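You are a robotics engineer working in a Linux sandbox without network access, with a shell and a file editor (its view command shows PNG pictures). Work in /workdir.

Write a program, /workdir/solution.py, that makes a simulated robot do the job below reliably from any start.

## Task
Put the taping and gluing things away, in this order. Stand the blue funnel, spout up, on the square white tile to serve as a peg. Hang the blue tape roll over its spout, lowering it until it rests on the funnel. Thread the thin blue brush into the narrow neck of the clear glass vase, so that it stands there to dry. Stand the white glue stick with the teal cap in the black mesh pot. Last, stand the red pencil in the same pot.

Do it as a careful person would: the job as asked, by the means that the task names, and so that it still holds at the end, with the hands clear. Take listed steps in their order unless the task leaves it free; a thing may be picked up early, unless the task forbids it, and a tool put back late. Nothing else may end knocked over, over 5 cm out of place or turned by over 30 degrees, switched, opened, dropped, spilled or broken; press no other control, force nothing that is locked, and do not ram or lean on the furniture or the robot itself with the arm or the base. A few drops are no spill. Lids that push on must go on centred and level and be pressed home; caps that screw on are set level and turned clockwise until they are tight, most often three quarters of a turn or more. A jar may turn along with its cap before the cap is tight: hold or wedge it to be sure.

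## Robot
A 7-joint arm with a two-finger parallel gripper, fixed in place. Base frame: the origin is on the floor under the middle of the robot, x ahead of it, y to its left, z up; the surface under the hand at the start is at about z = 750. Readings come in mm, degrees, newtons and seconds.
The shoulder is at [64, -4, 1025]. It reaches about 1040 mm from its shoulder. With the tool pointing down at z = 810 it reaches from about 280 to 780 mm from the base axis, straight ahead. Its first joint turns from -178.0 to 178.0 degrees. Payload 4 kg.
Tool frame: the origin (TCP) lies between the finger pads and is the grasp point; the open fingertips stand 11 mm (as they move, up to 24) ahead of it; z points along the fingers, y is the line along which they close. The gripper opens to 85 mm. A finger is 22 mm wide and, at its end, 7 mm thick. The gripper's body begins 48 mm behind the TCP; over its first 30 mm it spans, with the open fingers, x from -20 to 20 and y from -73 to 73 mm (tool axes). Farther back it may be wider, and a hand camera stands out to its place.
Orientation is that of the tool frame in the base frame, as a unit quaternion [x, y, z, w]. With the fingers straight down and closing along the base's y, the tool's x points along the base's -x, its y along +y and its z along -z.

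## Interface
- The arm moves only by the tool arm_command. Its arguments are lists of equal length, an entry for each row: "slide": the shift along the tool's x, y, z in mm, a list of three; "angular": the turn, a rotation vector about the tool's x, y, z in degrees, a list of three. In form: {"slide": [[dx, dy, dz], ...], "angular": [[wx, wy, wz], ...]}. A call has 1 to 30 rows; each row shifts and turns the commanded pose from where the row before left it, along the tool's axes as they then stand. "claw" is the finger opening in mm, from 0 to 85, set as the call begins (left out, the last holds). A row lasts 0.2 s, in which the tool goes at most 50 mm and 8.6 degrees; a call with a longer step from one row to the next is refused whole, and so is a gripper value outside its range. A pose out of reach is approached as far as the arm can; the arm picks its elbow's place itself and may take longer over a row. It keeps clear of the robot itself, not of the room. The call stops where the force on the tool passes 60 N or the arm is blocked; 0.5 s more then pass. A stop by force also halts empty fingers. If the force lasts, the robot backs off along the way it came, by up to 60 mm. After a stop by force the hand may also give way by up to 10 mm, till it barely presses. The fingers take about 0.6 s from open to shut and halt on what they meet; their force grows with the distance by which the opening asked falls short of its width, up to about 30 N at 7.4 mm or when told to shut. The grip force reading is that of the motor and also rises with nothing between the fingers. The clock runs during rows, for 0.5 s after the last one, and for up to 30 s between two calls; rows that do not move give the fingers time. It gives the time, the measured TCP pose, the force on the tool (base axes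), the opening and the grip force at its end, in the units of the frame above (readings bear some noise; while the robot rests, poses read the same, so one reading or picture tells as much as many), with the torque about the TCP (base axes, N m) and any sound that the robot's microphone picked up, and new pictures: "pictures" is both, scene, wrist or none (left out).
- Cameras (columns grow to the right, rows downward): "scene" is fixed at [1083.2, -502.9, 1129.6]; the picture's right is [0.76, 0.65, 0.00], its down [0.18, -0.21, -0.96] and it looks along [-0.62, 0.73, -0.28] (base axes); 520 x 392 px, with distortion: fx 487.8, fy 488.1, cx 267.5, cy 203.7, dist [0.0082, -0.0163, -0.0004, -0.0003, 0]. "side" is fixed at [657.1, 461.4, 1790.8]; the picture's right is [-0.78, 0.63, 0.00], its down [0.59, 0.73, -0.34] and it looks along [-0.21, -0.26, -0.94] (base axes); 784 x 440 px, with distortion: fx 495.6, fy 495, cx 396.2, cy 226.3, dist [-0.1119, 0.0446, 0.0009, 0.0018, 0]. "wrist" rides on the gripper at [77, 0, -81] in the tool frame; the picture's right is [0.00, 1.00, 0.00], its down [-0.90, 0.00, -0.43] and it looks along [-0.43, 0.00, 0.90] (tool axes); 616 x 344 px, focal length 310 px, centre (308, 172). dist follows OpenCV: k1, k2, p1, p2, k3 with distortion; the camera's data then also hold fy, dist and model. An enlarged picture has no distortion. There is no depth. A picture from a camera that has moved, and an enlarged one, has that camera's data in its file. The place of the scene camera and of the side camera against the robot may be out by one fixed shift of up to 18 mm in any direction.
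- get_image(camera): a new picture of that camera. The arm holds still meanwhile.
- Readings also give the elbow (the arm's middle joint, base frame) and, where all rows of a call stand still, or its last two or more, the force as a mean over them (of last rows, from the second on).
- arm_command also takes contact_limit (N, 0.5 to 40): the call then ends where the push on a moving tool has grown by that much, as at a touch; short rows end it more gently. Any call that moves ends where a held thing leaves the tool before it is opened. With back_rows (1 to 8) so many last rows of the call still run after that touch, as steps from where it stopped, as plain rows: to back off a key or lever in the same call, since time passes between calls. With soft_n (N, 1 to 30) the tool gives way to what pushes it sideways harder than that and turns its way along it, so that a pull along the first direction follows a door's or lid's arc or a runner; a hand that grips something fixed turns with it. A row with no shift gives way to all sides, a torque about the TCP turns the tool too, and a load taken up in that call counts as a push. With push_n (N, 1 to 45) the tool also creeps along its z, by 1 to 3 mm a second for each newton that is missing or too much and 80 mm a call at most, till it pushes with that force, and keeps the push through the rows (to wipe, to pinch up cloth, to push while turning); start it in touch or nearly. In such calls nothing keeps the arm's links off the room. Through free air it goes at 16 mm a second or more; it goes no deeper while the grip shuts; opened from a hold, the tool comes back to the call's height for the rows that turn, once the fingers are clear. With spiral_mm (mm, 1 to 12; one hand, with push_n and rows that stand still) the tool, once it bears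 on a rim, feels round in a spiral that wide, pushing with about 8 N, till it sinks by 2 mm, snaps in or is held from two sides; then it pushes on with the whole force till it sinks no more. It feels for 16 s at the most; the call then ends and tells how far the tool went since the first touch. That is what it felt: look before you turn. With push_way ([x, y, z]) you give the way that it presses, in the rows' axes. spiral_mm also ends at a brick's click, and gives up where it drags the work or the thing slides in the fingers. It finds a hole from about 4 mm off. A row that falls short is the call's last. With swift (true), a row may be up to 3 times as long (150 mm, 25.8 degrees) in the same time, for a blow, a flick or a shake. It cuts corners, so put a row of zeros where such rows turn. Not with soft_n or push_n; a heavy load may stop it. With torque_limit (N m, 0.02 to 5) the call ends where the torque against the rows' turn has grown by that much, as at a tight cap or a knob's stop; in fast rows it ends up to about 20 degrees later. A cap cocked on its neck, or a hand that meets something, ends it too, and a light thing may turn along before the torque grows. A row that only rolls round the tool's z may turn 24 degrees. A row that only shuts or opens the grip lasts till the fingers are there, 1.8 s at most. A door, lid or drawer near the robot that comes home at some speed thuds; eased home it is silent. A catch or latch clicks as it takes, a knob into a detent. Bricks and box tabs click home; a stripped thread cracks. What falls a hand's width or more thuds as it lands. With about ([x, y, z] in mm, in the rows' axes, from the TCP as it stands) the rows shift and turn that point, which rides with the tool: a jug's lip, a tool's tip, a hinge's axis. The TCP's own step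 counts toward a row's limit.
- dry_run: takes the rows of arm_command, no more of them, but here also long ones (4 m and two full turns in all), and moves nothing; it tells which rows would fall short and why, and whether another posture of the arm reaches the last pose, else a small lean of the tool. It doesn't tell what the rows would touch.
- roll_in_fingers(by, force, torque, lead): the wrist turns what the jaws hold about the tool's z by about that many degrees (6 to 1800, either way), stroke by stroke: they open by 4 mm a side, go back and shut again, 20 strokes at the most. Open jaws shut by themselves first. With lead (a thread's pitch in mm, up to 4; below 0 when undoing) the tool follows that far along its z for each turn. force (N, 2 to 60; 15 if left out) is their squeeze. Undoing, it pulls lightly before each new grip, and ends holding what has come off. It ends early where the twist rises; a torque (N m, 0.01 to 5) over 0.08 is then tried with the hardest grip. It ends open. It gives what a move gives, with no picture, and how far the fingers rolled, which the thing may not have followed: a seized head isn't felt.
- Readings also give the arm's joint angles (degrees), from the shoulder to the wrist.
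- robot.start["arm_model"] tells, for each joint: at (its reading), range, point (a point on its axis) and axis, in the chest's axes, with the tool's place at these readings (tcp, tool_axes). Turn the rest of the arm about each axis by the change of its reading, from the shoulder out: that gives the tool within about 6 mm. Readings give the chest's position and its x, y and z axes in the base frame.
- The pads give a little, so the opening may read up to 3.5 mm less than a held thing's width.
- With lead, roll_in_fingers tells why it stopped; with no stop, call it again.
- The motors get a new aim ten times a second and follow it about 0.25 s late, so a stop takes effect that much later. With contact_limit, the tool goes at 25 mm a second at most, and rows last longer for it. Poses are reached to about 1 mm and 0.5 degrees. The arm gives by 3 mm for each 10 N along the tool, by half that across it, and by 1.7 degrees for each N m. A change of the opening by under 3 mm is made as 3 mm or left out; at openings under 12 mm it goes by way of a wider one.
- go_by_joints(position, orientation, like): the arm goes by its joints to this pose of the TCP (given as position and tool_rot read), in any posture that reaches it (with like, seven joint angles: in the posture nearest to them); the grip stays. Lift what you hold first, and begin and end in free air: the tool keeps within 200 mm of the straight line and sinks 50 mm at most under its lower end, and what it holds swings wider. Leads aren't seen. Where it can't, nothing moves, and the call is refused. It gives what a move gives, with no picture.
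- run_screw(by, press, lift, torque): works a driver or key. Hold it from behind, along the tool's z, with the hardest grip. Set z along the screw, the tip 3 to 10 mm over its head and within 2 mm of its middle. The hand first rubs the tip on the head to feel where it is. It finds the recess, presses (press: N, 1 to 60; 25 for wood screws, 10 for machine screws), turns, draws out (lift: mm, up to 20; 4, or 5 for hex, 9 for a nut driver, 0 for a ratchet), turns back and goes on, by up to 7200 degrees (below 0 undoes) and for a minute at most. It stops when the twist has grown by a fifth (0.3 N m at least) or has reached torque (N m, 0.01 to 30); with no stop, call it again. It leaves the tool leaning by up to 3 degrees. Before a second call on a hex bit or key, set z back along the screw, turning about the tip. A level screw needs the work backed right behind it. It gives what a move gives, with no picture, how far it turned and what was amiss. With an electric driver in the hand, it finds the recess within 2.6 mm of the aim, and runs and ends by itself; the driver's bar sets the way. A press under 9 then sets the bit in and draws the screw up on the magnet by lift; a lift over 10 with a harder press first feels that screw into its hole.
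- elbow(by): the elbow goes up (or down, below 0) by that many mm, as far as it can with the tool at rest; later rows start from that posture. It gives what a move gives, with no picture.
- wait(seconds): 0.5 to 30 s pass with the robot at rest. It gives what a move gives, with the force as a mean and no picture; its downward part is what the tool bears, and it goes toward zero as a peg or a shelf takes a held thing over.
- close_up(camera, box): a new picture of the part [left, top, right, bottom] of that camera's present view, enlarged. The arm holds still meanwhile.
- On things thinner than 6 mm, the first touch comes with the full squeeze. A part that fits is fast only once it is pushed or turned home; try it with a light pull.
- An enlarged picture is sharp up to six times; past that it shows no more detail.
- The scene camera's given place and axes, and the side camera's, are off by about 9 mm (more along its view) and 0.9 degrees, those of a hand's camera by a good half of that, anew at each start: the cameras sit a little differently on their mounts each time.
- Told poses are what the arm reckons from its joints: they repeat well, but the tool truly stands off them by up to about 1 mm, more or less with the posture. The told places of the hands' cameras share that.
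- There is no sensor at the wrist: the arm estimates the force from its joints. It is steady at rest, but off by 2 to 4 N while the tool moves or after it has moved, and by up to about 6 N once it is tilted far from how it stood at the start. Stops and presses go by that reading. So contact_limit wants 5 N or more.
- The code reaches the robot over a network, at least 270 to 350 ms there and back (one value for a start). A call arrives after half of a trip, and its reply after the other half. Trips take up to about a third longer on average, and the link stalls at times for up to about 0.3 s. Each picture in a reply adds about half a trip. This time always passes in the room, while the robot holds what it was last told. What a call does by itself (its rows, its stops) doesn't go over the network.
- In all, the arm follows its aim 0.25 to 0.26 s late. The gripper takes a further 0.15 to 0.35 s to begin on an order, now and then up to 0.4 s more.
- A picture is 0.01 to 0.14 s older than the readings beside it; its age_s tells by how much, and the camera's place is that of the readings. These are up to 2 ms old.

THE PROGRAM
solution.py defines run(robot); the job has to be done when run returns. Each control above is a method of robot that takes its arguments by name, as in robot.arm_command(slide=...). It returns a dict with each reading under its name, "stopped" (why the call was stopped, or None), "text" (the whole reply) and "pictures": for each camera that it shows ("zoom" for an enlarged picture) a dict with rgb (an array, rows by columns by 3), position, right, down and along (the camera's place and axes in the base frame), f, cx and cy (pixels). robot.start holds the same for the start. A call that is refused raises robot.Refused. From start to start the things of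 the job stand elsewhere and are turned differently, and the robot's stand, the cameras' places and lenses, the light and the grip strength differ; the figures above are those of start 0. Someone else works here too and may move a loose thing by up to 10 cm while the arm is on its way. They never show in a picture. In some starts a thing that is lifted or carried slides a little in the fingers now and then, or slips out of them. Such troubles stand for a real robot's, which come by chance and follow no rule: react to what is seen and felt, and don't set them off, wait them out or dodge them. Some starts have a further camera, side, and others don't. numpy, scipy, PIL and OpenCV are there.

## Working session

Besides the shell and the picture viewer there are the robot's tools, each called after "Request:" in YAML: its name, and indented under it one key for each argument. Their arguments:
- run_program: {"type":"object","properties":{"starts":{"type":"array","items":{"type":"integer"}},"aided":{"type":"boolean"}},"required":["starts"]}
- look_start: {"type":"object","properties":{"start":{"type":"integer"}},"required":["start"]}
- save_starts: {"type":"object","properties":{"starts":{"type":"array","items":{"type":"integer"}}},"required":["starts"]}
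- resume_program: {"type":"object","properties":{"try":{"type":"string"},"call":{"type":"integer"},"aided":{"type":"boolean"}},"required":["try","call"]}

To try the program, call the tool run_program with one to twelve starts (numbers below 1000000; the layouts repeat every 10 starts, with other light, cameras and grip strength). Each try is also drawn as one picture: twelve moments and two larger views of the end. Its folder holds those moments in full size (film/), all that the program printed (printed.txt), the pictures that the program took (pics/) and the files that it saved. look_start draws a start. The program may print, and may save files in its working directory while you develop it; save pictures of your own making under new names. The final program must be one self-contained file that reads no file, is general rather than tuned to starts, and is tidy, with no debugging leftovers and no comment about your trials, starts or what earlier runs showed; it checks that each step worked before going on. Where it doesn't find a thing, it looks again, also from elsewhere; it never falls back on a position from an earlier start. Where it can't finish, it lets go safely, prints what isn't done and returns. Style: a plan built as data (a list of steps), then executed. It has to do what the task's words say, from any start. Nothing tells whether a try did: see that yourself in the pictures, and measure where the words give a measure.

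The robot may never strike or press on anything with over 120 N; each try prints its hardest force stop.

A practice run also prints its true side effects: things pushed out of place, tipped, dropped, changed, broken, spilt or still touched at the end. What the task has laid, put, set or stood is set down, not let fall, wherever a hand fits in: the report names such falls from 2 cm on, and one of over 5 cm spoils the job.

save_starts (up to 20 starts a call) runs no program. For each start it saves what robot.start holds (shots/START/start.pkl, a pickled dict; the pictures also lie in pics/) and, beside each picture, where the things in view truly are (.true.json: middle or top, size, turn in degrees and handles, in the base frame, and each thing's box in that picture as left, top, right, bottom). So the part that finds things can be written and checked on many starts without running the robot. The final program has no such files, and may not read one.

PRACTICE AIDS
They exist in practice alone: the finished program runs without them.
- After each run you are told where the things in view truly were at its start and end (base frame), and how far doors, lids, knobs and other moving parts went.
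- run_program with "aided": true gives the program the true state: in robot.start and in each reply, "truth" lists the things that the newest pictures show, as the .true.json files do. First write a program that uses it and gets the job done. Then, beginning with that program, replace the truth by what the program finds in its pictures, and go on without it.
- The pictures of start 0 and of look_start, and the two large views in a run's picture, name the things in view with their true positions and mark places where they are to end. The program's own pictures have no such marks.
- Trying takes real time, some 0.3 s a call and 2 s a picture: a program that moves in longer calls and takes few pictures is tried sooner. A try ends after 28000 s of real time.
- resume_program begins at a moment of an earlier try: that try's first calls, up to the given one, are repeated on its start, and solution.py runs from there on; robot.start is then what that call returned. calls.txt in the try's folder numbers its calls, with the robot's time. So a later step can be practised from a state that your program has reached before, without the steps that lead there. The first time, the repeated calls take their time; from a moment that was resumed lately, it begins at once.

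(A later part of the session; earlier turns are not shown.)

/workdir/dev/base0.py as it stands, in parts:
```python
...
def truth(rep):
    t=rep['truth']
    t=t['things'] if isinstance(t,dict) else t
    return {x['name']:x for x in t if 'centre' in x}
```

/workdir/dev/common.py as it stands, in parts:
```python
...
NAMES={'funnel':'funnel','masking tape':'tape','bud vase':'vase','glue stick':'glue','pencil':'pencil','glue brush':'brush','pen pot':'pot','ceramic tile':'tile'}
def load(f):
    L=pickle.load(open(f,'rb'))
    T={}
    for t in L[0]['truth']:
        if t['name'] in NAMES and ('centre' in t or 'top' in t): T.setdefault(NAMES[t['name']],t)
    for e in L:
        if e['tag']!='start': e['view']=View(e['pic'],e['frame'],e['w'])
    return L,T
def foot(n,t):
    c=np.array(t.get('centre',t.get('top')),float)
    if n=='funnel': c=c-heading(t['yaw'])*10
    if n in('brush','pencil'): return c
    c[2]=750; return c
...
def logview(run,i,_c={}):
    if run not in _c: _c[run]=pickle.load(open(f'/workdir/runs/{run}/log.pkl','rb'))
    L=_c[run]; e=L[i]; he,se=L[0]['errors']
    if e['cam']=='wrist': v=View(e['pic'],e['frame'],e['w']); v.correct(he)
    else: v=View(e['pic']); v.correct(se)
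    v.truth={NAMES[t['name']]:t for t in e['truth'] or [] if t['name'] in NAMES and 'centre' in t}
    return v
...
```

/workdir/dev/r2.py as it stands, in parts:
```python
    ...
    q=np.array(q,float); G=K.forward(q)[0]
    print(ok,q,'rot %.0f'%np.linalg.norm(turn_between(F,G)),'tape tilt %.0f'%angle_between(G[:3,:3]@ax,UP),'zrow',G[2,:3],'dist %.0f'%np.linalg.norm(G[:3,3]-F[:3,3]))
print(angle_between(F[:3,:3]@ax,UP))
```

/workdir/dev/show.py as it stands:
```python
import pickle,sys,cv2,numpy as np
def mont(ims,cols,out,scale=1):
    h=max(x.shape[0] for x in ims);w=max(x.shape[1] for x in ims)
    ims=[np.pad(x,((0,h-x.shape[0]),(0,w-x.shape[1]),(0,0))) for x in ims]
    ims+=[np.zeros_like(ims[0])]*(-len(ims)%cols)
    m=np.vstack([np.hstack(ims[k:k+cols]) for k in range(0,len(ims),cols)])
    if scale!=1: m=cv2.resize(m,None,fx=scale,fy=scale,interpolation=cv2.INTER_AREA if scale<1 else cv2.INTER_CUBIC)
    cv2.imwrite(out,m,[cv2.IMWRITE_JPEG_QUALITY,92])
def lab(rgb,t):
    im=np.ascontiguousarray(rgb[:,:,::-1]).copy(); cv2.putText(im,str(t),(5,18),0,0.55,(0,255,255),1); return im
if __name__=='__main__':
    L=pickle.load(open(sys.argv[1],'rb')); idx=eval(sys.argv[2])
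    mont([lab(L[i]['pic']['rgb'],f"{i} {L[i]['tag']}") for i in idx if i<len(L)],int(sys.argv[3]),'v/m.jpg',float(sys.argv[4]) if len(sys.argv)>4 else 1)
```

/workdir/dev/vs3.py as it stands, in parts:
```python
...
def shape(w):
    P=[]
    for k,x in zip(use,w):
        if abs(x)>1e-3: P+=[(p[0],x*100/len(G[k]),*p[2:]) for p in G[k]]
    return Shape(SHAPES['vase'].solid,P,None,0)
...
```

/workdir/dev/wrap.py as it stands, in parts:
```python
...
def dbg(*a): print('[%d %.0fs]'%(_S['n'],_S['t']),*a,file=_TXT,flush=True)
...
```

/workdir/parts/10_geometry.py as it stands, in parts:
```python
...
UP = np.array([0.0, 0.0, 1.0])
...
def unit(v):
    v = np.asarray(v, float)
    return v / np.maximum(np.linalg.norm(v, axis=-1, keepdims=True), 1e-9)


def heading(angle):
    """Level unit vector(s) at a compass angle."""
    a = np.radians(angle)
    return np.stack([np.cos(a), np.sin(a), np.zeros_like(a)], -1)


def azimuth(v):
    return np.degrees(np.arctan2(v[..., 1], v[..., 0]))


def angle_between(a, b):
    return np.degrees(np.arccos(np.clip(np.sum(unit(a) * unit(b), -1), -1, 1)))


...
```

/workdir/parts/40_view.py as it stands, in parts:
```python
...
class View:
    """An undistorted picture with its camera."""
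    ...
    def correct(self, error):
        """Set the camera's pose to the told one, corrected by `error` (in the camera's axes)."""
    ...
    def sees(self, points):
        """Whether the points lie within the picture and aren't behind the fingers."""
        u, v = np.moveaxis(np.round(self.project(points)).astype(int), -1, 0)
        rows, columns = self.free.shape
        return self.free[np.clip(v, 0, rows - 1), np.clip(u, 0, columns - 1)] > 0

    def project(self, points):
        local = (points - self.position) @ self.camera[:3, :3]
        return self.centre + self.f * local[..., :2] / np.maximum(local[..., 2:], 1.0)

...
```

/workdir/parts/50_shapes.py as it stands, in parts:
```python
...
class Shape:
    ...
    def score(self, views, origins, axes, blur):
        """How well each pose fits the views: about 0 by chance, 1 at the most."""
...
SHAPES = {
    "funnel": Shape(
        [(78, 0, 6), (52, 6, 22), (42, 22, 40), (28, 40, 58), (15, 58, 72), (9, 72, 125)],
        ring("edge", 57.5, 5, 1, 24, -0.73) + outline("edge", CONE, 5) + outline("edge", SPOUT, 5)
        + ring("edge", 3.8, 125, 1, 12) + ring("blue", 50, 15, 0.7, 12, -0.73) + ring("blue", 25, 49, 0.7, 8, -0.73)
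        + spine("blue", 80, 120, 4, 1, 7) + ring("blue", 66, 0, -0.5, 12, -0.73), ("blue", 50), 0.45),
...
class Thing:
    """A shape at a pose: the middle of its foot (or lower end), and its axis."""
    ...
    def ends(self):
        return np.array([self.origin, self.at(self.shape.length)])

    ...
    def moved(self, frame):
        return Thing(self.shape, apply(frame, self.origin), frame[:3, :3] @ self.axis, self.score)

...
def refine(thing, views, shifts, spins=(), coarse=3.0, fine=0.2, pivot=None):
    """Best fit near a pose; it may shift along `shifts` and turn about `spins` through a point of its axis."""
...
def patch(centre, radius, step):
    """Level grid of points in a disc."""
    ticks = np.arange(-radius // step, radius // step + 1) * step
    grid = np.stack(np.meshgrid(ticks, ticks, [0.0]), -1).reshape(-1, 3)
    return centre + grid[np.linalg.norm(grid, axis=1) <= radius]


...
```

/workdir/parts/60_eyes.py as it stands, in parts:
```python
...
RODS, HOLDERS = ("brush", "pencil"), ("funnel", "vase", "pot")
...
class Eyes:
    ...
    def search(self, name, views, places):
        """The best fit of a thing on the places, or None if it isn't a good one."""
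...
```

```bash
cd /workdir && grep -h "measure_hold" runs/01[3-9]_*/dbg.txt | wc -l; grep -n "brush" -A22 runs/019_start16/dbg.txt | sed -n 1,70p | cut -c1-260; python3 -c "
import pickle
L=pickle.load(open('runs/019_start16/log.pkl','rb'))
for t in L[51]['truth']: print(t)
for t in L[52]['truth']: print(t)
"
```

```text
113
1:[17 39s] search brush -> o[720.1 166.9 755. ] ax(121,tilt 90.0) s0.72 [662.5 263.6 755. ] TRUE [661.0, 265.0, 755.0] yaw 122.0 tilt 0 pic8
2-[17 39s] search tape -> o[393.1 357.1 750. ] ax(0,tilt 0.0) s0.75 [393.1 357.1 762.5] TRUE [392.0, 357.0, 762.0] yaw 39.0 tilt 0 pic8
3-[17 39s] search pot -> o[650.9 -65.1 750. ] ax(0,tilt 0.0) s0.60 [650.9 -65.1 799. ] TRUE [651.0, -65.0, 799.0] yaw -77.0 tilt 0 pic8
4-[17 39s] search vase -> o[557.3 231.9 750. ] ax(0,tilt 0.0) s0.35 [557.3 231.9 825. ] TRUE [557.0, 232.0, 825.0] yaw 90.0 tilt 0 pic8
5-[17 39s] search pencil -> o[557.5   4.3 754. ] ax(146,tilt 90.0) s0.70 [485.   54.1 754. ] TRUE [484.0, 53.0, 754.0] yaw 146.0 tilt 0 pic8
6-[17 39s] search glue -> o[324.3 177.1 750. ] ax(0,tilt 0.0) s0.64 [324.3 177.1 798.5] TRUE [324.0, 177.0, 798.0] yaw 6.0 tilt 0 pic8
7-[17 39s] search funnel -> o[361.9 600.3 750. ] ax(0,tilt 0.0) s0.69 [361.9 600.3 812.5] TRUE [366.0, 609.0, 812.0] yaw 61.0 tilt 0 pic8
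8-[18 39s] seen_shift o[720.1 166.9 755. ] ax(121,tilt 90.0) s0.72 55 -> o[739.6 163.2 741.2] ax(121,tilt 90.0) s0.68 shift [ 19.5  -3.7 -13.8] pic9
9-[19 39s] seen_shift o[393.1 357.1 750. ] ax(0,tilt 0.0) s0.75 55 -> o[407.5 356.2 734. ] ax(0,tilt 0.0) s0.60 shift [ 14.4  -0.9 -16. ] pic10
10-[20 39s] seen_shift o[650.9 -65.1 750. ] ax(0,tilt 0.0) s0.60 55 -> o[664.7 -75.3 733.5] ax(0,tilt 0.0) s0.36 shift [ 13.8 -10.2 -16.5] pic11
11-[21 39s] seen_shift o[557.3 231.9 750. ] ax(0,tilt 0.0) s0.35 55 -> o[573.3 231.8 738. ] ax(0,tilt 0.0) s0.32 shift [ 16.   -0.1 -12. ] pic12
12-[22 39s] seen_shift o[557.5   4.3 754. ] ax(146,tilt 90.0) s0.70 55 -> o[564.7  -5.  737.7] ax(146,tilt 90.0) s0.66 shift [  7.1  -9.4 -16.3] pic13
13-[23 39s] seen_shift o[324.3 177.1 750. ] ax(0,tilt 0.0) s0.64 55 -> o[329.9 173.9 738.1] ax(0,tilt 0.0) s0.52 shift [  5.6  -3.2 -11.9] pic14
14-[24 39s] seen_shift o[361.9 600.3 750. ] ax(0,tilt 0.0) s0.69 55 -> o[378.4 601.7 734. ] ax(0,tilt 0.0) s0.51 shift [ 16.5   1.4 -16. ] pic15
15-[24 39s] calibrate_scene  -> None [ 0.5  3.3 39. ] hand [-4.1 -3.2  0.7]
16-[24 39s] == funnel
17-[27 70s] locate_tile  -> Tile(centre=array([212.9, 468.1, 758. ]), yaw=45, score=0.7047348618507385) 
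18-[29 74s] search funnel -> o[361.7 600.5 750. ] ax(0,tilt 0.0) s0.61 [361.7 600.5 812.5] TRUE [366.0, 609.0, 812.0] yaw 61.0 tilt 0 pic17
19-[29 74s] plan_grasp funnel tile -> . Way#37 F[361.7 600.5 926. ] z[   0.    0. -100.] q[ 63.  58.   0.  34.  -0.  88. 132.] c3 True
20-[31 79s] grip 48 -> 48.0 z 926.1 f [-0.1, -0.5, -0.9]
21-[32 79s] search funnel -> o[362.1 600.3 750. ] ax(0,tilt 0.0) s0.62 [362.1 600.3 812.5] TRUE [366.0, 609.0, 812.0] yaw 61.0 tilt 0 pic18
22-[32 79s] has_moved funnel -> False 
23-[35 84s] lower F[362.1 600.3 854. ] z[   0.    0. -100.] -> 0.4 force [-0.2, -0.1, -0.2]
--
105:[129 226s] == brush
106-[132 232s] search vase -> o[558.3 232.1 750. ] ax(0,tilt 0.0) s0.35 [558.3 232.1 825. ] TRUE [557.0, 232.0, 825.0] yaw 90.0 tilt 0 pic46
107:[134 235s] search brush -> o[721.  168.5 755. ] ax(121,tilt 90.0) s0.67 [662.5 264.6 755. ] TRUE [661.0, 265.0, 755.0] yaw 122.0 tilt 0 pic47
108:[134 235s] plan_grasp brush vase -> . Way#23 F[639.3 306.3 848.2] z[ -0. -16. -99.] q[31. 63.  0. 39.  8. 83. 89.] c13 True
109-[138 243s] grip 26 -> 26.4 z 848.2 f [0.6, 0.5, -1.3]
110:[139 243s] search brush -> o[720.8 169.1 755. ] ax(121,tilt 90.0) s0.69 [662.1 265.1 755. ] TRUE [661.0, 265.0, 755.0] yaw 122.0 tilt 0 pic48
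111:[139 243s] has_moved brush -> False 
112-[142 251s]    STOP arm_command stopped in row 13: the force on the tool changed by as much as was asked; the commanded pose now lies on the row's line, as far along as the tool got [639.7, 307.3, 776.2] [0.5, 0.0, -0.1] 26.4
113-[142 251s] lower F[638.8 306.7 768.2] z[ -0. -16. -99.] -> 8.1 force [0.5, 0.0, -0.1]
114:[144 252s] search brush -> o[723.4 166.3 755. ] ax(122,tilt 90.0) s0.59 [663.6 261.6 755. ] TRUE [661.0, 265.0, 755.0] yaw 122.0 tilt 0 pic49
115:[144 252s] has_moved brush -> False 
116-[145 255s] grip 0 -> 7.6 z 777.6 f [0.7, 0.1, -0.8]
117:[146 257s] pick brush vase -> True held o[-155.3    0.    44.8] ax[ 99.   -0.  -13.9] s0.69 mid[662.6 265.2 814.4] tilt 89.9 w7.6 TRUE [662.0, 266.0, 815.0] yaw 121.0 tilt 4 pic49
118-[150 266s] carry vase -> None F[ 554.6  209.2 1087.8] z[ 17.  98. -14.] q[-28.  39. -25. 103. -75.  72. 136.]
119-[151 266s] seen_shift o[558.3 232.1 750. ] ax(0,tilt 0.0) s0.35 60 -> o[559.2 231.3 747.9] ax(0,tilt 0.0) s0.33 shift [ 0.9 -0.8 -2.1] pic50
120-[151 266s] still_there vase -> True 
121-[153 266s] measure_hold  -> True held o[-162.   -0.   63.] ax[ 98.1  -0.  -19.5] s0.61 mid[ 560.4  242.3 1031. ] tilt 3.4 w7.6 TRUE [559.0, 235.0, 1041.0] yaw -101.0 tilt 93 pic52
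122-[155 272s]    STOP arm_command stopped in row 10: the force on the tool changed by as much as was asked; the commanded pose now lies on the row's line, as far along as the tool got [553.2, 202.4, 1043.8] [0.8, -5.4, -0.7] 7.6
123-[155 272s] lower F[552.9 202.4 922.7] z[ 17.  97. -19.] -> 121.1 force [0.8, -5.4, -0.7]
124-[157 275s] carry vase -> None F[ 553.2  202.4 1099.5] z[ 17.  97. -19.] q[-28.  35. -24. 101. -72.  72. 131.]
125-[158 275s] seen_shift o[558.3 232.1 750. ] ax(0,tilt 0.0) s0.35 60 -> o[559.2 231.3 747.9] ax(0,tilt 0.0) s0.33 shift [ 0.9 -0.8 -2.1] pic53
126-[158 275s] still_there vase -> True 
127-[160 275s] measure_hold  -> True held o[-162.   -0.   63.] ax[ 98.1  -0.  -19.5] s0.61 mid[ 558.4  232.3 1040.9] tilt 0.1 w7.6 TRUE [557.0, 225.0, 1051.0] yaw 44.0 tilt 90 pic55
128-[162 281s]    STOP arm_command stopped in row 11: the force on the tool changed by as much as was asked; the commanded pose now lies on the row's line, as far along as the tool got [552.8, 202.4, 1044.0] [-0.6, -5.7, 0.2] 7.6
129-[162 281s] lower F[553.1 202.4 922.7] z[ 17.  97. -19.] -> 121.3 force [-0.6, -5.7, 0.2]
130-[164 284s] carry vase -> None F[ 553.4  202.1 1099.9] z[ 18.  97. -19.] q[-29.  35. -24. 102. -73.  72. 131.]
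131-[165 284s] seen_shift o[558.3 232.1 750. ] ax(0,tilt 0.0) s0.35 60 -> o[559.2 231.3 747.9] ax(0,tilt 0.0) s0.33 shift [ 0.9 -0.8 -2.1] pic56
132-[165 284s] still_there vase -> True 
133-[167 284s] measure_hold  -> True held o[-158.2   -0.    65.5] ax[ 97.6  -0.  -21.6] s0.62 mid[ 558.8  232.7 1044.5] tilt 1.4 w7.6 TRUE [557.0, 226.0, 1052.0] yaw -55.0 tilt 90 pic58
134-[169 290s]    STOP arm_command stopped in row 10: the force on the tool changed by as much as was asked; the commanded pose now lies on the row's line, as far along as the tool got [553.3, 203.2, 1044.3] [-1.2, -4.0, -0.5] 7.6
135-[169 290s] lower F[553.  202.9 920.1] z[ 17.  96. -22.] -> 124.2 force [-1.2, -4.0, -0.5]
136:[170 292s] put TROUBLE the brush meets something on its way down
137-[176 305s] lower F[375.  410.3 779.6] z[ -0. -23. -97.] -> 1.4 force [1.7, 0.1, 2.0]
138-[177 306s] grip 31.6 -> 31.6 z 779.9 f [0.7, 0.3, 0.1]
139-[179 310s] grip 85 -> 85.2 z 849.4 f [0.4, -0.4, -1.4]
140-[179 310s] set_aside  -> None 
141-[179 310s] recover  -> None 
142-[181 313s] search vase -> o[557.7 231.3 750. ] ax(0,tilt 0.0) s0.31 [557.7 231.3 825. ] TRUE [557.0, 232.0, 825.0] yaw 90.0 tilt 0 pic59
143-[184 320s] search vase -> o[556.9 231.9 750. ] ax(0,tilt 0.0) s0.30 [556.9 231.9 825. ] TRUE [557.0, 232.0, 825.0] yaw 90.0 tilt 0 pic60
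144-[184 320s] find_inside o[553.4 228.4 760.6] ax(108,tilt 2.7) s0.06 [551.8 233.4 873. ]
145:[184 320s] is_done  -> False brush TRUE [391.0, 364.0, 756.0] yaw 111.0 tilt 6 pic60
146:[184 320s] == brush
147-[186 323s] search vase -> o[557.9 231.9 750. ] ax(0,tilt 0.0) s0.34 [557.9 231.9 825. ] TRUE [557.0, 232.0, 825.0] yaw 90.0 tilt 0 pic61
148:[189 328s] search brush -> o[434.1 259.5 755. ] ax(112,tilt 90.0) s0.69 [391.7 363.7 755. ] TRUE [391.0, 364.0, 756.0] yaw 111.0 tilt 6 pic62
149:[189 328s] plan_grasp brush vase -> . Way#14 F[375.  404.9 845.9] z[   0.    0. -100.] q[52. 39.  0. 89.  0. 52. 60.] c7 True
150-[192 336s] grip 26 -> 25.6 z 845.2 f [0.2, -0.6, -0.7]
{'name': 'funnel', 'centre': [222.0, 472.0, 820.0], 'size': [135.0, 115.0, 125.0], 'yaw': 26.0, 'tilt': 0, 'foot_top_z': [758.0, 883.0]}
{'name': 'ceramic tile', 'top': [212.0, 467.0, 758.0], 'size': [196.0, 196.0], 'yaw': -45.0}
{'name': 'masking tape', 'centre': [212.0, 469.0, 803.0], 'size': [112.0, 112.0, 25.0], 'yaw': 55.0, 'tilt': 2, 'foot_top_z': [788.0, 819.0]}
{'name': 'glue brush', 'centre': [559.0, 235.0, 1041.0], 'size': [225.0, 9.0, 10.0], 'yaw': -101.0, 'tilt': 93, 'foot_top_z': [928.0, 1154.0]}
{'name': 'bud vase', 'centre': [557.0, 232.0, 825.0], 'size': [69.0, 69.0, 150.0], 'yaw': 90.0, 'tilt': 0, 'foot_top_z': [750.0, 900.0]}
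{'name': 'glue stick', 'centre': [324.0, 177.0, 798.0], 'size': [25.0, 24.0, 97.0], 'yaw': 6.0, 'tilt': 0, 'foot_top_z': [750.0, 847.0]}
{'name': 'pen pot', 'centre': [651.0, -65.0, 799.0], 'size': [80.0, 80.0, 98.0], 'yaw': -77.0, 'tilt': 0, 'foot_top_z': [750.0, 848.0]}
{'name': 'pencil', 'centre': [484.0, 53.0, 754.0], 'size': [172.0, 8.0, 8.0], 'yaw': 146.0, 'tilt': 0, 'foot_top_z': [750.0, 758.0]}
{'name': 'brooch plate', 'centre': [546.0, 356.0, 751.0], 'size': [50.0, 50.0, 3.0], 'yaw': -45.0, 'tilt': 0, 'foot_top_z': [750.0, 753.0]}
{'name': 'small ball iron', 'centre': [778.0, 256.0, 763.0], 'size': [194.0, 29.0, 29.0], 'yaw': -40.0, 'tilt': 2, 'foot_top_z': [745.0, 781.0]}
{'name': 'dish of fabric glue', 'centre': [488.0, 416.0, 756.0], 'size': [64.0, 64.0, 12.0], 'yaw': -44.0, 'tilt': 0, 'foot_top_z': [750.0, 762.0]}
{'name': 'silk petal', 'centre': [744.0, 342.0, 759.0], 'corners': [[768.0, 357.0, 763.0], [730.0, 363.0, 757.0], [720.0, 337.0, 762.0], [745.0, 315.0, 758.0]], 'top_z': 763.0, 'own_corners': [[719.0, 344.0, 757.0], [742.0, 314.0, 757.0], [769.0, 351.0, 761.0], [742.0, 365.0, 757.0]], 'lies_open': 1.0}
{'name': 'silk petal', 'centre': [740.0, 343.0, 756.0], 'corners': [[769.0, 344.0, 757.0], [742.0, 370.0, 756.0], [713.0, 346.0, 756.0], [741.0, 314.0, 756.0]], 'top_z': 757.0, 'own_corners': [[713.0, 346.0, 756.0], [741.0, 314.0, 756.0], [769.0, 344.0, 757.0], [742.0, 370.0, 756.0]], 'lies_open': 1.0}
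{'name': 'silk petal', 'centre': [703.0, 407.0, 756.0], 'corners': [[736.0, 419.0, 756.0], [691.0, 432.0, 756.0], [677.0, 400.0, 757.0], [711.0, 382.0, 757.0]], 'top_z': 757.0, 'own_corners': [[676.0, 413.0, 757.0], [703.0, 381.0, 757.0], [736.0, 419.0, 756.0], [700.0, 434.0, 756.0]], 'lies_open': 1.0}
{'name': 'silk petal', 'centre': [769.0, 352.0, 756.0], 'corners': [[776.0, 382.0, 757.0], [746.0, 354.0, 756.0], [763.0, 326.0, 756.0], [789.0, 342.0, 757.0]], 'top_z': 757.0, 'own_corners': [[745.0, 351.0, 756.0], [768.0, 326.0, 756.0], [790.0, 348.0, 757.0], [776.0, 382.0, 757.0]], 'lies_open': 1.0}
{'name': 'silk petal', 'centre': [793.0, 332.0, 757.0], 'corners': [[818.0, 331.0, 757.0], [784.0, 363.0, 760.0], [769.0, 324.0, 758.0], [792.0, 306.0, 757.0]], 'top_z': 760.0, 'own_corners': [[769.0, 327.0, 758.0], [784.0, 307.0, 757.0], [818.0, 331.0, 757.0], [784.0, 363.0, 760.0]], 'lies_open': 1.0}
{'name': 'funnel', 'centre': [222.0, 472.0, 820.0], 'size': [135.0, 115.0, 125.0], 'yaw': 26.0, 'tilt': 0, 'foot_top_z': [758.0, 883.0]}
{'name': 'ceramic tile', 'top': [212.0, 467.0, 758.0], 'size': [196.0, 196.0], 'yaw': -45.0}
{'name': 'masking tape', 'centre': [212.0, 469.0, 803.0], 'size': [112.0, 112.0, 25.0], 'yaw': 55.0, 'tilt': 2, 'foot_top_z': [788.0, 819.0]}
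{'name': 'glue brush', 'centre': [559.0, 235.0, 1041.0], 'size': [225.0, 9.0, 10.0], 'yaw': -101.0, 'tilt': 93, 'foot_top_z': [928.0, 1154.0]}
{'name': 'bud vase', 'centre': [557.0, 232.0, 825.0], 'size': [69.0, 69.0, 150.0], 'yaw': 90.0, 'tilt': 0, 'foot_top_z': [750.0, 900.0]}
{'name': 'glue stick', 'centre': [324.0, 177.0, 798.0], 'size': [25.0, 24.0, 97.0], 'yaw': 6.0, 'tilt': 0, 'foot_top_z': [750.0, 847.0]}
{'name': 'pen pot', 'centre': [651.0, -65.0, 799.0], 'size': [80.0, 80.0, 98.0], 'yaw': -77.0, 'tilt': 0, 'foot_top_z': [750.0, 848.0]}
{'name': 'pencil', 'centre': [484.0, 53.0, 754.0], 'size': [172.0, 8.0, 8.0], 'yaw': 146.0, 'tilt': 0, 'foot_top_z': [750.0, 758.0]}
{'name': 'brooch plate', 'centre': [546.0, 356.0, 751.0], 'size': [50.0, 50.0, 3.0], 'yaw': -45.0, 'tilt': 0, 'foot_top_z': [750.0, 753.0]}
{'name': 'small ball iron', 'centre': [778.0, 256.0, 763.0], 'size': [194.0, 29.0, 29.0], 'yaw': -40.0, 'tilt': 2, 'foot_top_z': [745.0, 781.0]}
{'name': 'dish of fabric glue', 'centre': [488.0, 416.0, 756.0], 'size': [64.0, 64.0, 12.0], 'yaw': -44.0, 'tilt': 0, 'foot_top_z': [750.0, 762.0]}
{'name': 'silk petal', 'centre': [744.0, 342.0, 759.0], 'corners': [[768.0, 357.0, 763.0], [730.0, 363.0, 757.0], [720.0, 337.0, 762.0], [745.0, 315.0, 758.0]], 'top_z': 763.0, 'own_corners': [[719.0, 344.0, 757.0], [742.0, 314.0, 757.0], [769.0, 351.0, 761.0], [742.0, 365.0, 757.0]], 'lies_open': 1.0}
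{'name': 'silk petal', 'centre': [740.0, 343.0, 756.0], 'corners': [[769.0, 344.0, 757.0], [742.0, 370.0, 756.0], [713.0, 346.0, 756.0], [741.0, 314.0, 756.0]], 'top_z': 757.0, 'own_corners': [[713.0, 346.0, 756.0], [741.0, 314.0, 756.0], [769.0, 344.0, 757.0], [742.0, 370.0, 756.0]], 'lies_open': 1.0}
{'name': 'silk petal', 'centre': [703.0, 407.0, 756.0], 'corners': [[736.0, 419.0, 756.0], [691.0, 432.0, 756.0], [677.0, 400.0, 757.0], [711.0, 382.0, 757.0]], 'top_z': 757.0, 'own_corners': [[676.0, 413.0, 757.0], [703.0, 381.0, 757.0], [736.0, 419.0, 756.0], [700.0, 434.0, 756.0]], 'lies_open': 1.0}
{'name': 'silk petal', 'centre': [769.0, 352.0, 756.0], 'corners': [[776.0, 382.0, 757.0], [746.0, 354.0, 756.0], [763.0, 326.0, 756.0], [789.0, 342.0, 757.0]], 'top_z': 757.0, 'own_corners': [[745.0, 351.0, 756.0], [768.0, 326.0, 756.0], [790.0, 348.0, 757.0], [776.0, 382.0, 757.0]], 'lies_open': 1.0}
{'name': 'silk petal', 'centre': [793.0, 332.0, 757.0], 'corners': [[818.0, 331.0, 757.0], [784.0, 363.0, 760.0], [769.0, 324.0, 758.0], [792.0, 306.0, 757.0]], 'top_z': 760.0, 'own_corners': [[769.0, 327.0, 758.0], [784.0, 307.0, 757.0], [818.0, 331.0, 757.0], [784.0, 363.0, 760.0]], 'lies_open': 1.0}
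```

```bash
cd /workdir && cat > dev/holdcases.py <<'EOF'
# collects measure_hold cases of rods: (run, name, prior held, views, frame, truth)
exec(open('/workdir/dev/common.py').read())
import re
def vec(s): return np.array([float(x) for x in s.split()])
cases=[]
for d in sorted(glob.glob('/workdir/runs/01[3-9]_*')+glob.glob('/workdir/runs/0[2-9]?_*')):
    if not os.path.exists(d+'/log.pkl'): continue
    run=d.split('/')[-1]; L=pickle.load(open(d+'/log.pkl','rb'))
    if not L[0].get('truth'): continue
    he,se=L[0]['errors']; name=None; prior=None; cal=[]
    for line in open(d+'/dbg.txt'):
        m=re.search(r'\] pick (\w+) .*held o\[(.*?)\] ax\[(.*?)\]',line)
        if m: name=m[1]; prior=Thing(SHAPES[name],vec(m[2]),unit(vec(m[3]))); continue
        m=re.search(r'measure_hold .*held o\[(.*?)\] ax\[(.*?)\].* pic(\d+)',line)
        if m:
            i=int(m[3]); now=Thing(SHAPES[name],vec(m[1]),unit(vec(m[2])))
            idx=[i-1,i] if L[i]['cam']!='wrist' else [i]
            T={NAMES[t['name']]:t for k in idx for t in L[k]['truth'] or [] if t['name'] in NAMES and 'centre' in t}
            if name in T: cases.append(dict(run=run,name=name,prior=(prior.origin,prior.axis),now=(now.origin,now.axis),pics=[L[k] for k in idx],idx=idx,he=he,se=se,T=T))
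            prior=now
pickle.dump(cases,open('/workdir/v/holdcases.pkl','wb')); print(len(cases))
EOF
python3 dev/holdcases.py; cat > dev/hb.py <<'EOF'
exec(open('/workdir/dev/common.py').read())
cases=pickle.load(open('/workdir/v/holdcases.pkl','rb'))
def views(c):
    out=[]
    for e in c['pics']:
        if e['cam']=='wrist': v=View(e['pic'],e['frame'],e['w']); v.correct(c['he'])
        else: v=View(e['pic']); v.correct(c['se'])
        out.append(v)
    return out
def true_rod(c):
    t=c['T'][c['name']]; F=c['pics'][0]['frame']; sh=SHAPES[c['name']]
    return np.array(t['centre'],float),t['yaw'],t['tilt']
EOF
python3 - <<'EOF'
exec(open('/workdir/dev/hb.py').read())
for c in cases:
    if c['name'] not in RODS: continue
    F=c['pics'][0]['frame']; sh=SHAPES[c['name']]; V=views(c)
    pr=Thing(sh,*c['prior']).moved(F); now=Thing(sh,*c['now']).moved(F); tc,yaw,tilt=true_rod(c)
    R=F[:3,:3]
    phi=90-abs(90-angle_between((now.middle-V[-1].position)*[1,1,0],R[:,1])) if len(V)>1 else -1
    print(c['run'],c['name'][:3],c['idx'][-1],'phi%3.0f'%phi,'prior err',np.round((pr.middle-tc)@R,1),'now err',np.round((now.middle-tc)@R,1),'lean %.1f az %.0f'%(angle_between(now.axis,UP),azimuth(now.axis)),'true',tilt,yaw,'toolz az %.0f'%azimuth(R[:,2]),'se',np.round(c['se'][:3,3]))
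EOF
```

```text
113
013_start2 bru 39 phi 22 prior err [-0.8  0.1  0.2] now err [2.5 0.1 1.1] lean 0.7 az 170 true 90 -5.0 toolz az -10 se [9. 3. 5.]
013_start2 pen 55 phi  9 prior err [ 0.7  0.4 -0.3] now err [ 0.7  0.4 -0.3] lean 0.1 az -115 true 90 -164.0 toolz az -20 se [9. 3. 5.]
013_start4 bru 39 phi 19 prior err [-0.2 -0.8  2.3] now err [ 0.1 -0.8  0.6] lean 1.5 az 160 true 90 134.0 toolz az -20 se [ 7.  4. 19.]
013_start4 pen 73 phi 44 prior err [-1.7 -0.7 -1.8] now err [-2.8 -0.7  0.7] lean 2.2 az 128 true 90 125.0 toolz az -50 se [ 7.  4. 19.]
013_start5 bru 38 phi 45 prior err [-1.7 -0.1 -0.5] now err [-1.8 -0.1  0.1] lean 0.5 az -58 true 89 112.0 toolz az 110 se [-6. 20. -4.]
013_start5 pen 54 phi 34 prior err [-3.  -0.3 -0.3] now err [-3.  -0.3 -0.3] lean 0.0 az 0 true 90 -14.0 toolz az 59 se [-6. 20. -4.]
013_start6 bru 38 phi 17 prior err [-4.4 -0.4  0.9] now err [-2.3 -0.4  0.3] lean 1.3 az 169 true 90 -101.0 toolz az -10 se [14.  4. 13.]
013_start6 pen 61 phi 41 prior err [-1.2 -1.1 -0.2] now err [-1.2 -1.1 -0.2] lean 0.0 az 180 true 90 80.0 toolz az 50 se [14.  4. 13.]
013_start7 bru 42 phi 27 prior err [-0.7  0.6  0.2] now err [1.2 0.6 2.1] lean 1.0 az -119 true 89 -59.0 toolz az 70 se [-19.  -1.   1.]
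013_start7 pen 58 phi 18 prior err [-1.3 -1.   1.3] now err [-1.3 -1.   1.3] lean 0.3 az 146 true 90 112.0 toolz az 20 se [-19.  -1.   1.]
013_start8 bru 38 phi 37 prior err [-2.7  0.6 -0.8] now err [-3.4  0.6  0.6] lean 1.0 az 140 true 90 -60.0 toolz az -40 se [ 6.  6. -8.]
013_start8 pen 154 phi 18 prior err [-0.3 -1.4 -0.6] now err [-0.3 -1.4 -0.6] lean 0.1 az -160 true 90 -133.0 toolz az 20 se [ 6.  6. -8.]
014_start0 bru 53 phi 25 prior err [0.2 0.6 0. ] now err [-0.6  0.6  0. ] lean 0.7 az -105 true 89 45.0 toolz az 60 se [-0.  8. 11.]
014_start0 pen 75 phi  2 prior err [1.7 0.6 0.6] now err [1.7 0.6 0.6] lean 0.0 az 180 true 90 -55.0 toolz az 50 se [-0.  8. 11.]
014_start1 bru 56 phi 40 prior err [-1.2  0.5  2.5] now err [-2.1  0.5 -0.9] lean 2.5 az 124 true 87 120.0 toolz az 120 se [-14.   8.  16.]
014_start1 pen 83 phi 15 prior err [-1.2  0.4  0.2] now err [-1.5  0.4  1.3] lean 0.8 az -41 true 89 -56.0 toolz az -30 se [-14.   8.  16.]
014_start3 bru 54 phi 38 prior err [-0.6 -0.7  0.3] now err [ 0.6 -0.7  1.4] lean 1.2 az -117 true 90 92.0 toolz az 60 se [-12.   8.  20.]
014_start3 pen 76 phi 22 prior err [-0.7 -0.1 -1.9] now err [-2.2 -0.1 -0.3] lean 0.3 az 155 true 90 -175.0 toolz az 40 se [-12.   8.  20.]
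014_start9 bru 49 phi 25 prior err [-1.3 -0.2  0.7] now err [-1.3 -0.2  0.7] lean 0.1 az -163 true 89 -15.0 toolz az -0 se [-10.   6. -10.]
014_start9 pen 65 phi 21 prior err [ 0.8  0.5 -0.4] now err [ 0.8  0.5 -0.4] lean 0.1 az 88 true 90 67.0 toolz az 50 se [-10.   6. -10.]
015_start12 bru 89 phi 21 prior err [ 0.1  0.8 -0.8] now err [ 0.1  0.8 -0.8] lean 0.1 az 104 true 89 -91.0 toolz az -30 se [  2.  -1. -13.]
015_start14 bru 227 phi 41 prior err [-4.9  0.4 11.1] now err [-1.4  0.4  1.7] lean 1.4 az -80 true 89 0.0 toolz az 100 se [ -5.   0. -14.]
015_start17 bru 59 phi 20 prior err [-3.1  0.   9. ] now err [-2.2  0.   0.8] lean 3.7 az 51 true 92 17.0 toolz az 50 se [12. 13.  3.]
015_start17 pen 80 phi 23 prior err [1.5 0.7 0.1] now err [1.5 0.7 0.1] lean 0.2 az -155 true 90 134.0 toolz az 50 se [12. 13.  3.]
016_start11 bru 139 phi  4 prior err [-2.  -0.8 -1.4] now err [-2.  -0.8 -1.4] lean 0.2 az -86 true 88 -20.0 toolz az 70 se [ 6. -3. 12.]
016_start11 pen 191 phi  3 prior err [-1.9 -0.6  0.9] now err [-1.9 -0.6  0.9] lean 0.0 az 0 true 90 -110.0 toolz az 60 se [ 6. -3. 12.]
016_start13 bru 82 phi 24 prior err [0.5 0.8 0.5] now err [ 0.6  0.8 -0.4] lean 1.0 az -83 true 89 10.0 toolz az 90 se [16.  9. -0.]
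016_start13 pen 105 phi 28 prior err [-2.   0.6  0.3] now err [-1.8  0.6 -1.1] lean 0.0 az 0 true 90 -41.0 toolz az 60 se [16.  9. -0.]
016_start16 bru 60 phi 32 prior err [-2.3  0.   0.8] now err [-3.3  0.   4.6] lean 1.0 az 170 true 90 100.0 toolz az -10 se [ 2. -3. 38.]
016_start16 bru 63 phi 32 prior err [-3.6  0.4  4.7] now err [-3.6  0.4  4.7] lean 0.5 az 174 true 89 -18.0 toolz az -10 se [ 2. -3. 38.]
016_start16 bru 66 phi 32 prior err [-4.2  0.2  4.4] now err [-4.2  0.2  4.4] lean 0.5 az 133 true 89 14.0 toolz az -10 se [ 2. -3. 38.]
017_start5 bru 37 phi 46 prior err [-2.5 -0.2 -0.4] now err [ 0.1 -0.2  1.3] lean 1.0 az -65 true 90 144.0 toolz az 110 se [-4. 19. -5.]
017_start5 pen 61 phi 35 prior err [-3.2 -0.7 -0.4] now err [-3.2 -0.7 -0.4] lean 0.2 az 93 true 90 86.0 toolz az 60 se [-4. 19. -5.]
018_start10 bru 42 phi 31 prior err [-1.8 -0.2  0.1] now err [-3.1 -0.2 -0.1] lean 1.4 az -93 true 90 155.0 toolz az 90 se [-5. -1. -0.]
018_start10 pen 74 phi  3 prior err [-1.8  0.6 -0.2] now err [-1.8  0.6 -0.2] lean 0.1 az 50 true 90 -100.0 toolz az 50 se [-5. -1. -0.]
018_start14 bru 50 phi 41 prior err [-2.  -0.8 -1.1] now err [-2.7 -0.8  2.5] lean 0.9 az -96 true 90 171.0 toolz az 100 se [ -3.  -1. -13.]
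018_start14 pen 162 phi 24 prior err [ 0.2  0.7 -0.2] now err [ 0.2  0.7 -0.2] lean 0.4 az 175 true 90 -169.0 toolz az -60 se [ -3.  -1. -13.]
018_start19 bru 61 phi 24 prior err [ 0.2 -0.   0.2] now err [-3.  -0.   1.3] lean 1.0 az 140 true 90 59.0 toolz az -40 se [-8.  4. 21.]
018_start19 pen 90 phi 11 prior err [-1.7  1.1  0.1] now err [-1.4  1.1  1.7] lean 0.3 az 15 true 90 5.0 toolz az -20 se [-8.  4. 21.]
019_start14 bru 39 phi 41 prior err [-0.9 -0.6 -0.5] now err [-3.2 -0.6  2.2] lean 1.3 az -77 true 90 -25.0 toolz az 100 se [ -5.   1. -13.]
019_start14 pen 57 phi 24 prior err [-1.3 -0.7 -0. ] now err [-1.3 -0.7 -0. ] lean 0.2 az 120 true 90 -87.0 toolz az -60 se [ -5.   1. -13.]
019_start16 bru 52 phi 59 prior err [-1.1  0.1 -3.1] now err [-8.9  0.1  8.8] lean 3.4 az -101 true 93 -101.0 toolz az 80 se [ 1.  3. 39.]
019_start16 bru 55 phi 58 prior err [-8.5  0.1  9.2] now err [-8.5  0.1  9.2] lean 0.1 az -90 true 90 44.0 toolz az 80 se [ 1.  3. 39.]
019_start16 bru 58 phi 58 prior err [-9.3  0.6  8.1] now err [-6.   0.6  8.2] lean 1.4 az -92 true 90 -55.0 toolz az 80 se [ 1.  3. 39.]
019_start16 bru 67 phi 32 prior err [-4.8 -0.2  1.1] now err [-4.5 -0.2  4.4] lean 1.3 az 170 true 91 137.0 toolz az -10 se [ 1.  3. 39.]
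019_start16 pen 82 phi  4 prior err [-2.5 -0.1 -0.6] now err [-4.2 -0.1  5.3] lean 0.6 az 15 true 90 116.0 toolz az 20 se [ 1.  3. 39.]
019_start19 bru 38 phi 14 prior err [ 0.8 -0.2 -0.3] now err [-1.9 -0.2  1.4] lean 1.0 az 151 true 90 62.0 toolz az -30 se [-8.  4. 21.]
```

```bash
cd /workdir && cat >> dev/hb.py <<'EOF'
def truth_thing(c):
    F=c['pics'][0]['frame']; sh=SHAPES[c['name']]; tc,yaw,tilt=true_rod(c); R=F[:3,:3]
    lean=abs(tilt-90); z=unit(R[:,2]*[1,1,0]); s=np.sign(heading(yaw)@z)
    ax=unit(UP+np.tan(np.radians(lean))*s*z) if lean>=2 else UP
    return Thing(sh,tc-ax*sh.length/2,ax)
EOF
python3 - <<'EOF'
exec(open('/workdir/dev/hb.py').read())
for c in cases:
    if c['name'] not in RODS or len(c['pics'])<2: continue
    V=views(c); v=V[-1]; t=truth_thing(c)
    sight=unit(t.middle-v.position); a=unit(np.cross(sight,UP)); b=np.cross(a,sight)
    org=t.origin+patch(np.zeros(3),14,1.0)[:,:2]@np.array([a,b]); best=org[np.argmax(t.shape.score([v],org,t.axis,1.0))]
    f=refine(Thing(t.shape,best,t.axis),[v],[a,b],[sight],1.0,0.1)
    w=V[0]; F=c['pics'][0]['frame']
    g=refine(t,[w],[t.axis],[],1.5,0.1)
    print(c['run'],c['name'][:3],c['idx'][-1],'foot lat %5.1f top lat %5.1f up %5.1f s%.2f'%((f.origin-t.origin)@a,(f.ends[1]-t.ends[1])@a,(f.middle-t.middle)@b,f.score),'| wrist along %5.1f s%.2f'%((g.origin-t.origin)@t.axis,g.score),'se',np.round(c['se'][:3,3]), 'dist %.0f'%np.linalg.norm(t.middle-v.position))
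EOF
```

```text
013_start2 bru 39 foot lat  -2.5 top lat  -0.0 up  -3.4 s0.69 | wrist along  -2.6 s0.43 se [9. 3. 5.] dist 842
013_start2 pen 55 foot lat   0.2 top lat   0.0 up  -0.6 s0.60 | wrist along   0.6 s0.47 se [9. 3. 5.] dist 1144
013_start4 bru 39 foot lat  -3.7 top lat   1.9 up  -4.5 s0.63 | wrist along  -1.5 s0.42 se [ 7.  4. 19.] dist 811
013_start4 pen 73 foot lat  -3.6 top lat   1.1 up  -3.0 s0.59 | wrist along  -2.2 s0.53 se [ 7.  4. 19.] dist 1015
013_start5 bru 38 foot lat   0.5 top lat   0.0 up  -5.5 s0.59 | wrist along  -1.9 s0.52 se [-6. 20. -4.] dist 959
013_start5 pen 54 foot lat   0.5 top lat   1.0 up  -2.1 s0.64 | wrist along  -3.2 s0.50 se [-6. 20. -4.] dist 671
013_start6 bru 38 foot lat  -2.5 top lat   2.5 up  -0.6 s0.65 | wrist along  -3.8 s0.49 se [14.  4. 13.] dist 850
013_start6 pen 61 foot lat   1.2 top lat   0.5 up  -1.4 s0.67 | wrist along   0.9 s0.40 se [14.  4. 13.] dist 1160
013_start7 bru 42 foot lat  -3.7 top lat  -0.0 up   1.1 s0.68 | wrist along   0.8 s0.52 se [-19.  -1.   1.] dist 1039
013_start7 pen 58 foot lat  -0.5 top lat  -2.0 up  -2.3 s0.60 | wrist along  -0.8 s0.48 se [-19.  -1.   1.] dist 1215
013_start8 bru 38 foot lat  -1.9 top lat   1.9 up  -3.4 s0.65 | wrist along  -3.0 s0.43 se [ 6.  6. -8.] dist 1269
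013_start8 pen 154 foot lat   0.0 top lat   1.0 up   0.9 s0.70 | wrist along  -1.7 s0.42 se [ 6.  6. -8.] dist 1521
014_start0 bru 53 foot lat   1.5 top lat  -0.5 up  -5.4 s0.64 | wrist along  -1.3 s0.49 se [-0.  8. 11.] dist 853
014_start0 pen 75 foot lat   0.8 top lat   1.2 up   0.0 s0.56 | wrist along   2.4 s0.47 se [-0.  8. 11.] dist 495
014_start1 bru 56 foot lat   0.3 top lat   2.5 up  -4.6 s0.41 | wrist along  -1.9 s0.40 se [-14.   8.  16.] dist 1015
014_start1 pen 83 foot lat   0.3 top lat   2.5 up  -1.8 s0.61 | wrist along   0.0 s0.47 se [-14.   8.  16.] dist 888
014_start3 bru 54 foot lat   2.3 top lat  -1.3 up   3.7 s0.60 | wrist along   0.9 s0.48 se [-12.   8.  20.] dist 830
014_start3 pen 76 foot lat   0.1 top lat  -0.6 up  -2.1 s0.57 | wrist along  -0.8 s0.41 se [-12.   8.  20.] dist 505
014_start9 bru 49 foot lat   1.7 top lat   0.8 up  -2.5 s0.67 | wrist along   1.1 s0.48 se [-10.   6. -10.] dist 830
014_start9 pen 65 foot lat  -1.1 top lat  -0.4 up  -0.1 s0.57 | wrist along   0.0 s0.47 se [-10.   6. -10.] dist 587
015_start12 bru 89 foot lat   1.7 top lat   1.0 up  -2.8 s0.67 | wrist along  -2.2 s0.39 se [  2.  -1. -13.] dist 850
015_start14 bru 227 foot lat   3.0 top lat  -1.5 up   1.1 s0.71 | wrist along  -1.9 s0.47 se [ -5.   0. -14.] dist 768
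015_start17 bru 59 foot lat   3.2 top lat  -3.4 up  -1.1 s0.71 | wrist along  -1.5 s0.52 se [12. 13.  3.] dist 1003
015_start17 pen 80 foot lat  -0.4 top lat  -0.4 up  -2.3 s0.63 | wrist along   0.4 s0.52 se [12. 13.  3.] dist 1225
016_start11 bru 139 foot lat   3.1 top lat  -3.6 up  -8.3 s0.68 | wrist along   3.0 s0.56 se [ 6. -3. 12.] dist 901
016_start11 pen 191 foot lat  -0.0 top lat  -0.0 up  -1.1 s0.63 | wrist along  -2.1 s0.43 se [ 6. -3. 12.] dist 1290
016_start13 bru 82 foot lat   1.8 top lat  -1.3 up  -4.4 s0.64 | wrist along  -2.2 s0.48 se [16.  9. -0.] dist 868
016_start13 pen 105 foot lat  -1.1 top lat  -1.4 up  -2.2 s0.61 | wrist along  -1.7 s0.53 se [16.  9. -0.] dist 657
016_start16 bru 60 foot lat   5.5 top lat   2.3 up  -3.4 s0.63 | wrist along  -1.7 s0.40 se [ 2. -3. 38.] dist 754
016_start16 bru 63 foot lat   3.6 top lat   3.1 up  -0.6 s0.63 | wrist along  -1.3 s0.37 se [ 2. -3. 38.] dist 756
016_start16 bru 66 foot lat   3.0 top lat   4.2 up  -1.6 s0.62 | wrist along   0.4 s0.44 se [ 2. -3. 38.] dist 757
017_start5 bru 37 foot lat   2.0 top lat  -0.2 up   0.4 s0.62 | wrist along  -3.2 s0.52 se [-4. 19. -5.] dist 962
017_start5 pen 61 foot lat   0.5 top lat   1.2 up  -3.0 s0.62 | wrist along  -2.6 s0.52 se [-4. 19. -5.] dist 684
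018_start10 bru 42 foot lat  -2.1 top lat   2.6 up  -3.5 s0.67 | wrist along  -2.1 s0.49 se [-5. -1. -0.] dist 945
018_start10 pen 74 foot lat  -0.1 top lat   1.4 up  -0.8 s0.60 | wrist along   0.6 s0.46 se [-5. -1. -0.] dist 1292
018_start14 bru 50 foot lat   3.4 top lat   1.6 up   1.9 s0.67 | wrist along  -2.6 s0.49 se [ -3.  -1. -13.] dist 759
018_start14 pen 162 foot lat   0.6 top lat   2.1 up   0.8 s0.64 | wrist along  -2.2 s0.52 se [ -3.  -1. -13.] dist 981
018_start19 bru 61 foot lat   3.1 top lat  -0.6 up  -3.3 s0.67 | wrist along  -1.9 s0.45 se [-8.  4. 21.] dist 943
018_start19 pen 90 foot lat   1.5 top lat   2.0 up  -1.6 s0.57 | wrist along   0.9 s0.43 se [-8.  4. 21.] dist 723
019_start14 bru 39 foot lat   3.8 top lat   0.2 up   1.3 s0.69 | wrist along  -3.0 s0.50 se [ -5.   1. -13.] dist 760
019_start14 pen 57 foot lat   1.1 top lat   0.4 up   0.8 s0.61 | wrist along   3.2 s0.49 se [ -5.   1. -13.] dist 984
019_start16 bru 52 foot lat   4.5 top lat   3.5 up  -3.3 s0.57 | wrist along  -3.4 s0.52 se [ 1.  3. 39.] dist 757
019_start16 bru 55 foot lat   4.5 top lat   4.0 up  -0.1 s0.59 | wrist along  -2.2 s0.50 se [ 1.  3. 39.] dist 747
019_start16 bru 58 foot lat   4.9 top lat   4.4 up  -0.6 s0.58 | wrist along  -5.1 s0.49 se [ 1.  3. 39.] dist 748
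019_start16 bru 67 foot lat   6.1 top lat   1.7 up  -4.8 s0.64 | wrist along  -2.4 s0.41 se [ 1.  3. 39.] dist 754
019_start16 pen 82 foot lat   3.9 top lat   5.4 up  -4.0 s0.62 | wrist along   0.2 s0.47 se [ 1.  3. 39.] dist 465
019_start19 bru 38 foot lat   3.6 top lat  -0.1 up  -1.4 s0.73 | wrist along  -1.3 s0.50 se [-8.  4. 21.] dist 942
```

```bash
cd /workdir && python3 - <<'EOF'
exec(open('/workdir/dev/hb.py').read())
run='019_start16'
L=pickle.load(open(f'runs/{run}/log.pkl','rb'))
for i in (0,1,2,9,10,12,50,52):
    p=L[i]['pic']; print(i,L[i]['cam'],p['rgb'].shape,{k:np.round(v,3) for k,v in p.items() if k!='rgb'})
print(L[0]['errors'][1]); print(Rotation.from_matrix(L[0]['errors'][1][:3,:3]).as_rotvec(degrees=True))
for i,e in enumerate(L):
    if e['cam']!='zoom': continue
    v=logview(run,i)
    for n,t in v.truth.items():
        if n in RODS or t['tilt']>3: continue
        c=np.array(t['centre'],float); f=foot(n,t); f[2]=t['foot_top_z'][0]
        th=Thing(SHAPES[n],f)
        if not v.sees(th.ends).all(): continue
        sight=unit(th.middle-v.position); a=unit(np.cross(sight,UP)); b=np.cross(a,sight)
        org=th.origin+patch(np.zeros(3),10,1.0)[:,:2]@np.array([a,b]); best=org[np.argmax(th.shape.score([v],org,UP,1.0))]
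        g=refine(Thing(th.shape,best,UP),[v],[a,b],[],1.0,0.1)
        print(i,n,f,'lat %.1f up %.1f s%.2f'%((g.origin-f)@a,(g.origin-f)@b,g.score),'px',np.round(logview(run,0).project(th.middle)))
EOF
```

```text
Traceback (most recent call last):
  File "<stdin>", line 5, in <module>
numpy._core._exceptions._UFuncNoLoopError: ufunc 'multiply' did not contain a loop with signature matching types (dtype('<U6'), dtype('float64')) -> None
```

```bash
cd /workdir && cat > dev/scal.py <<'EOF'
exec(open('/workdir/dev/hb.py').read())
run=sys.argv[1]
L=pickle.load(open(f'runs/{run}/log.pkl','rb'))
for i in (0,9,12,50,52):
    p=L[i]['pic']; print(i,L[i]['cam'],p['rgb'].shape,{k:v for k,v in p.items() if k!='rgb'})
print(Rotation.from_matrix(L[0]['errors'][1][:3,:3]).as_rotvec(degrees=True))
sc=[e for e in L if e['cam']=='scene'][0]; S=View(sc['pic']); S.correct(L[0]['errors'][1])
for i,e in enumerate(L):
    if e['cam']!='zoom': continue
    v=logview(run,i)
    for n,t in v.truth.items():
        if n in RODS or t['tilt']>3: continue
        c=np.array(t['centre'],float); f=foot(n,t); f[2]=t['foot_top_z'][0]
        th=Thing(SHAPES[n],f)
        if not v.sees(th.ends).all(): continue
        sight=unit(th.middle-v.position); a=unit(np.cross(sight,UP)); b=np.cross(a,sight)
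        org=th.origin+patch(np.zeros(3),10,1.0)[:,:2]@np.array([a,b]); best=org[np.argmax(th.shape.score([v],org,UP,1.0))]
        g=refine(Thing(th.shape,best,UP),[v],[a,b],[],1.0,0.1)
        print(i,n,f,'lat %.1f up %.1f s%.2f'%((g.origin-f)@a,(g.origin-f)@b,g.score),'px',np.round(S.project(th.middle)))
EOF
python3 dev/scal.py 019_start16
```

```text
0 scene (392, 520, 3) {'position': array([ 851.2, -481. , 1222.7]), 'right': array([0.84, 0.54, 0.  ]), 'down': array([ 0.22, -0.35, -0.91]), 'along': array([-0.49,  0.77, -0.41]), 'f': 498.0, 'cx': 267.5, 'cy': 203.7, 'fy': 498.2, 'dist': array([ 0.01, -0.02, -0.  , -0.  ,  0.  ]), 'model': 'radial', 'age_s': 0.12}
9 zoom (392, 520, 3) {'position': array([ 851.2, -481. , 1222.7]), 'right': array([0.84, 0.54, 0.  ]), 'down': array([ 0.22, -0.35, -0.91]), 'along': array([-0.49,  0.77, -0.41]), 'f': 1383.8, 'cx': -140.2, 'cy': -17.5, 'age_s': 0.117}
12 zoom (392, 520, 3) {'position': array([ 851.2, -481. , 1222.7]), 'right': array([0.84, 0.54, 0.  ]), 'down': array([ 0.22, -0.35, -0.91]), 'along': array([-0.49,  0.77, -0.41]), 'f': 1141.3, 'cx': 74.3, 'cy': 134.2, 'age_s': 0.107}
50 zoom (392, 520, 3) {'position': array([ 851.2, -481. , 1222.7]), 'right': array([0.84, 0.54, 0.  ]), 'down': array([ 0.22, -0.35, -0.91]), 'along': array([-0.49,  0.77, -0.41]), 'f': 1021.8, 'cx': 77.3, 'cy': 122.3, 'age_s': 0.127}
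52 zoom (392, 520, 3) {'position': array([ 851.2, -481. , 1222.7]), 'right': array([0.84, 0.54, 0.  ]), 'down': array([ 0.22, -0.35, -0.91]), 'along': array([-0.49,  0.77, -0.41]), 'f': 1022.7, 'cx': 53.6, 'cy': 397.0, 'age_s': 0.111}
[ 1.05 -0.43 -0.41]
10 tape [392. 357. 750.] lat 1.0 up -1.1 s0.70 px [304. 224.]
12 tape [392. 357. 750.] lat 0.9 up -1.1 s0.69 px [304. 224.]
12 vase [557. 232. 750.] lat 2.0 up -2.5 s0.36 px [356. 241.]
14 glue [324. 177. 750.] lat 0.5 up -0.5 s0.62 px [223. 233.]
15 funnel [361.15 600.25 750.  ] lat 0.1 up 0.6 s0.55 px [344. 166.]
15 tape [392. 357. 750.] lat 1.0 up -1.1 s0.68 px [304. 224.]
21 funnel [211.09 468.46 818.  ] lat 0.9 up 1.1 s0.48 px [262. 141.]Traceback (most recent call last):
  File "/workdir/dev/scal.py", line 14, in <module>
    th=Thing(SHAPES[n],f)
             ~~~~~~^^^
KeyError: 'tile'
```

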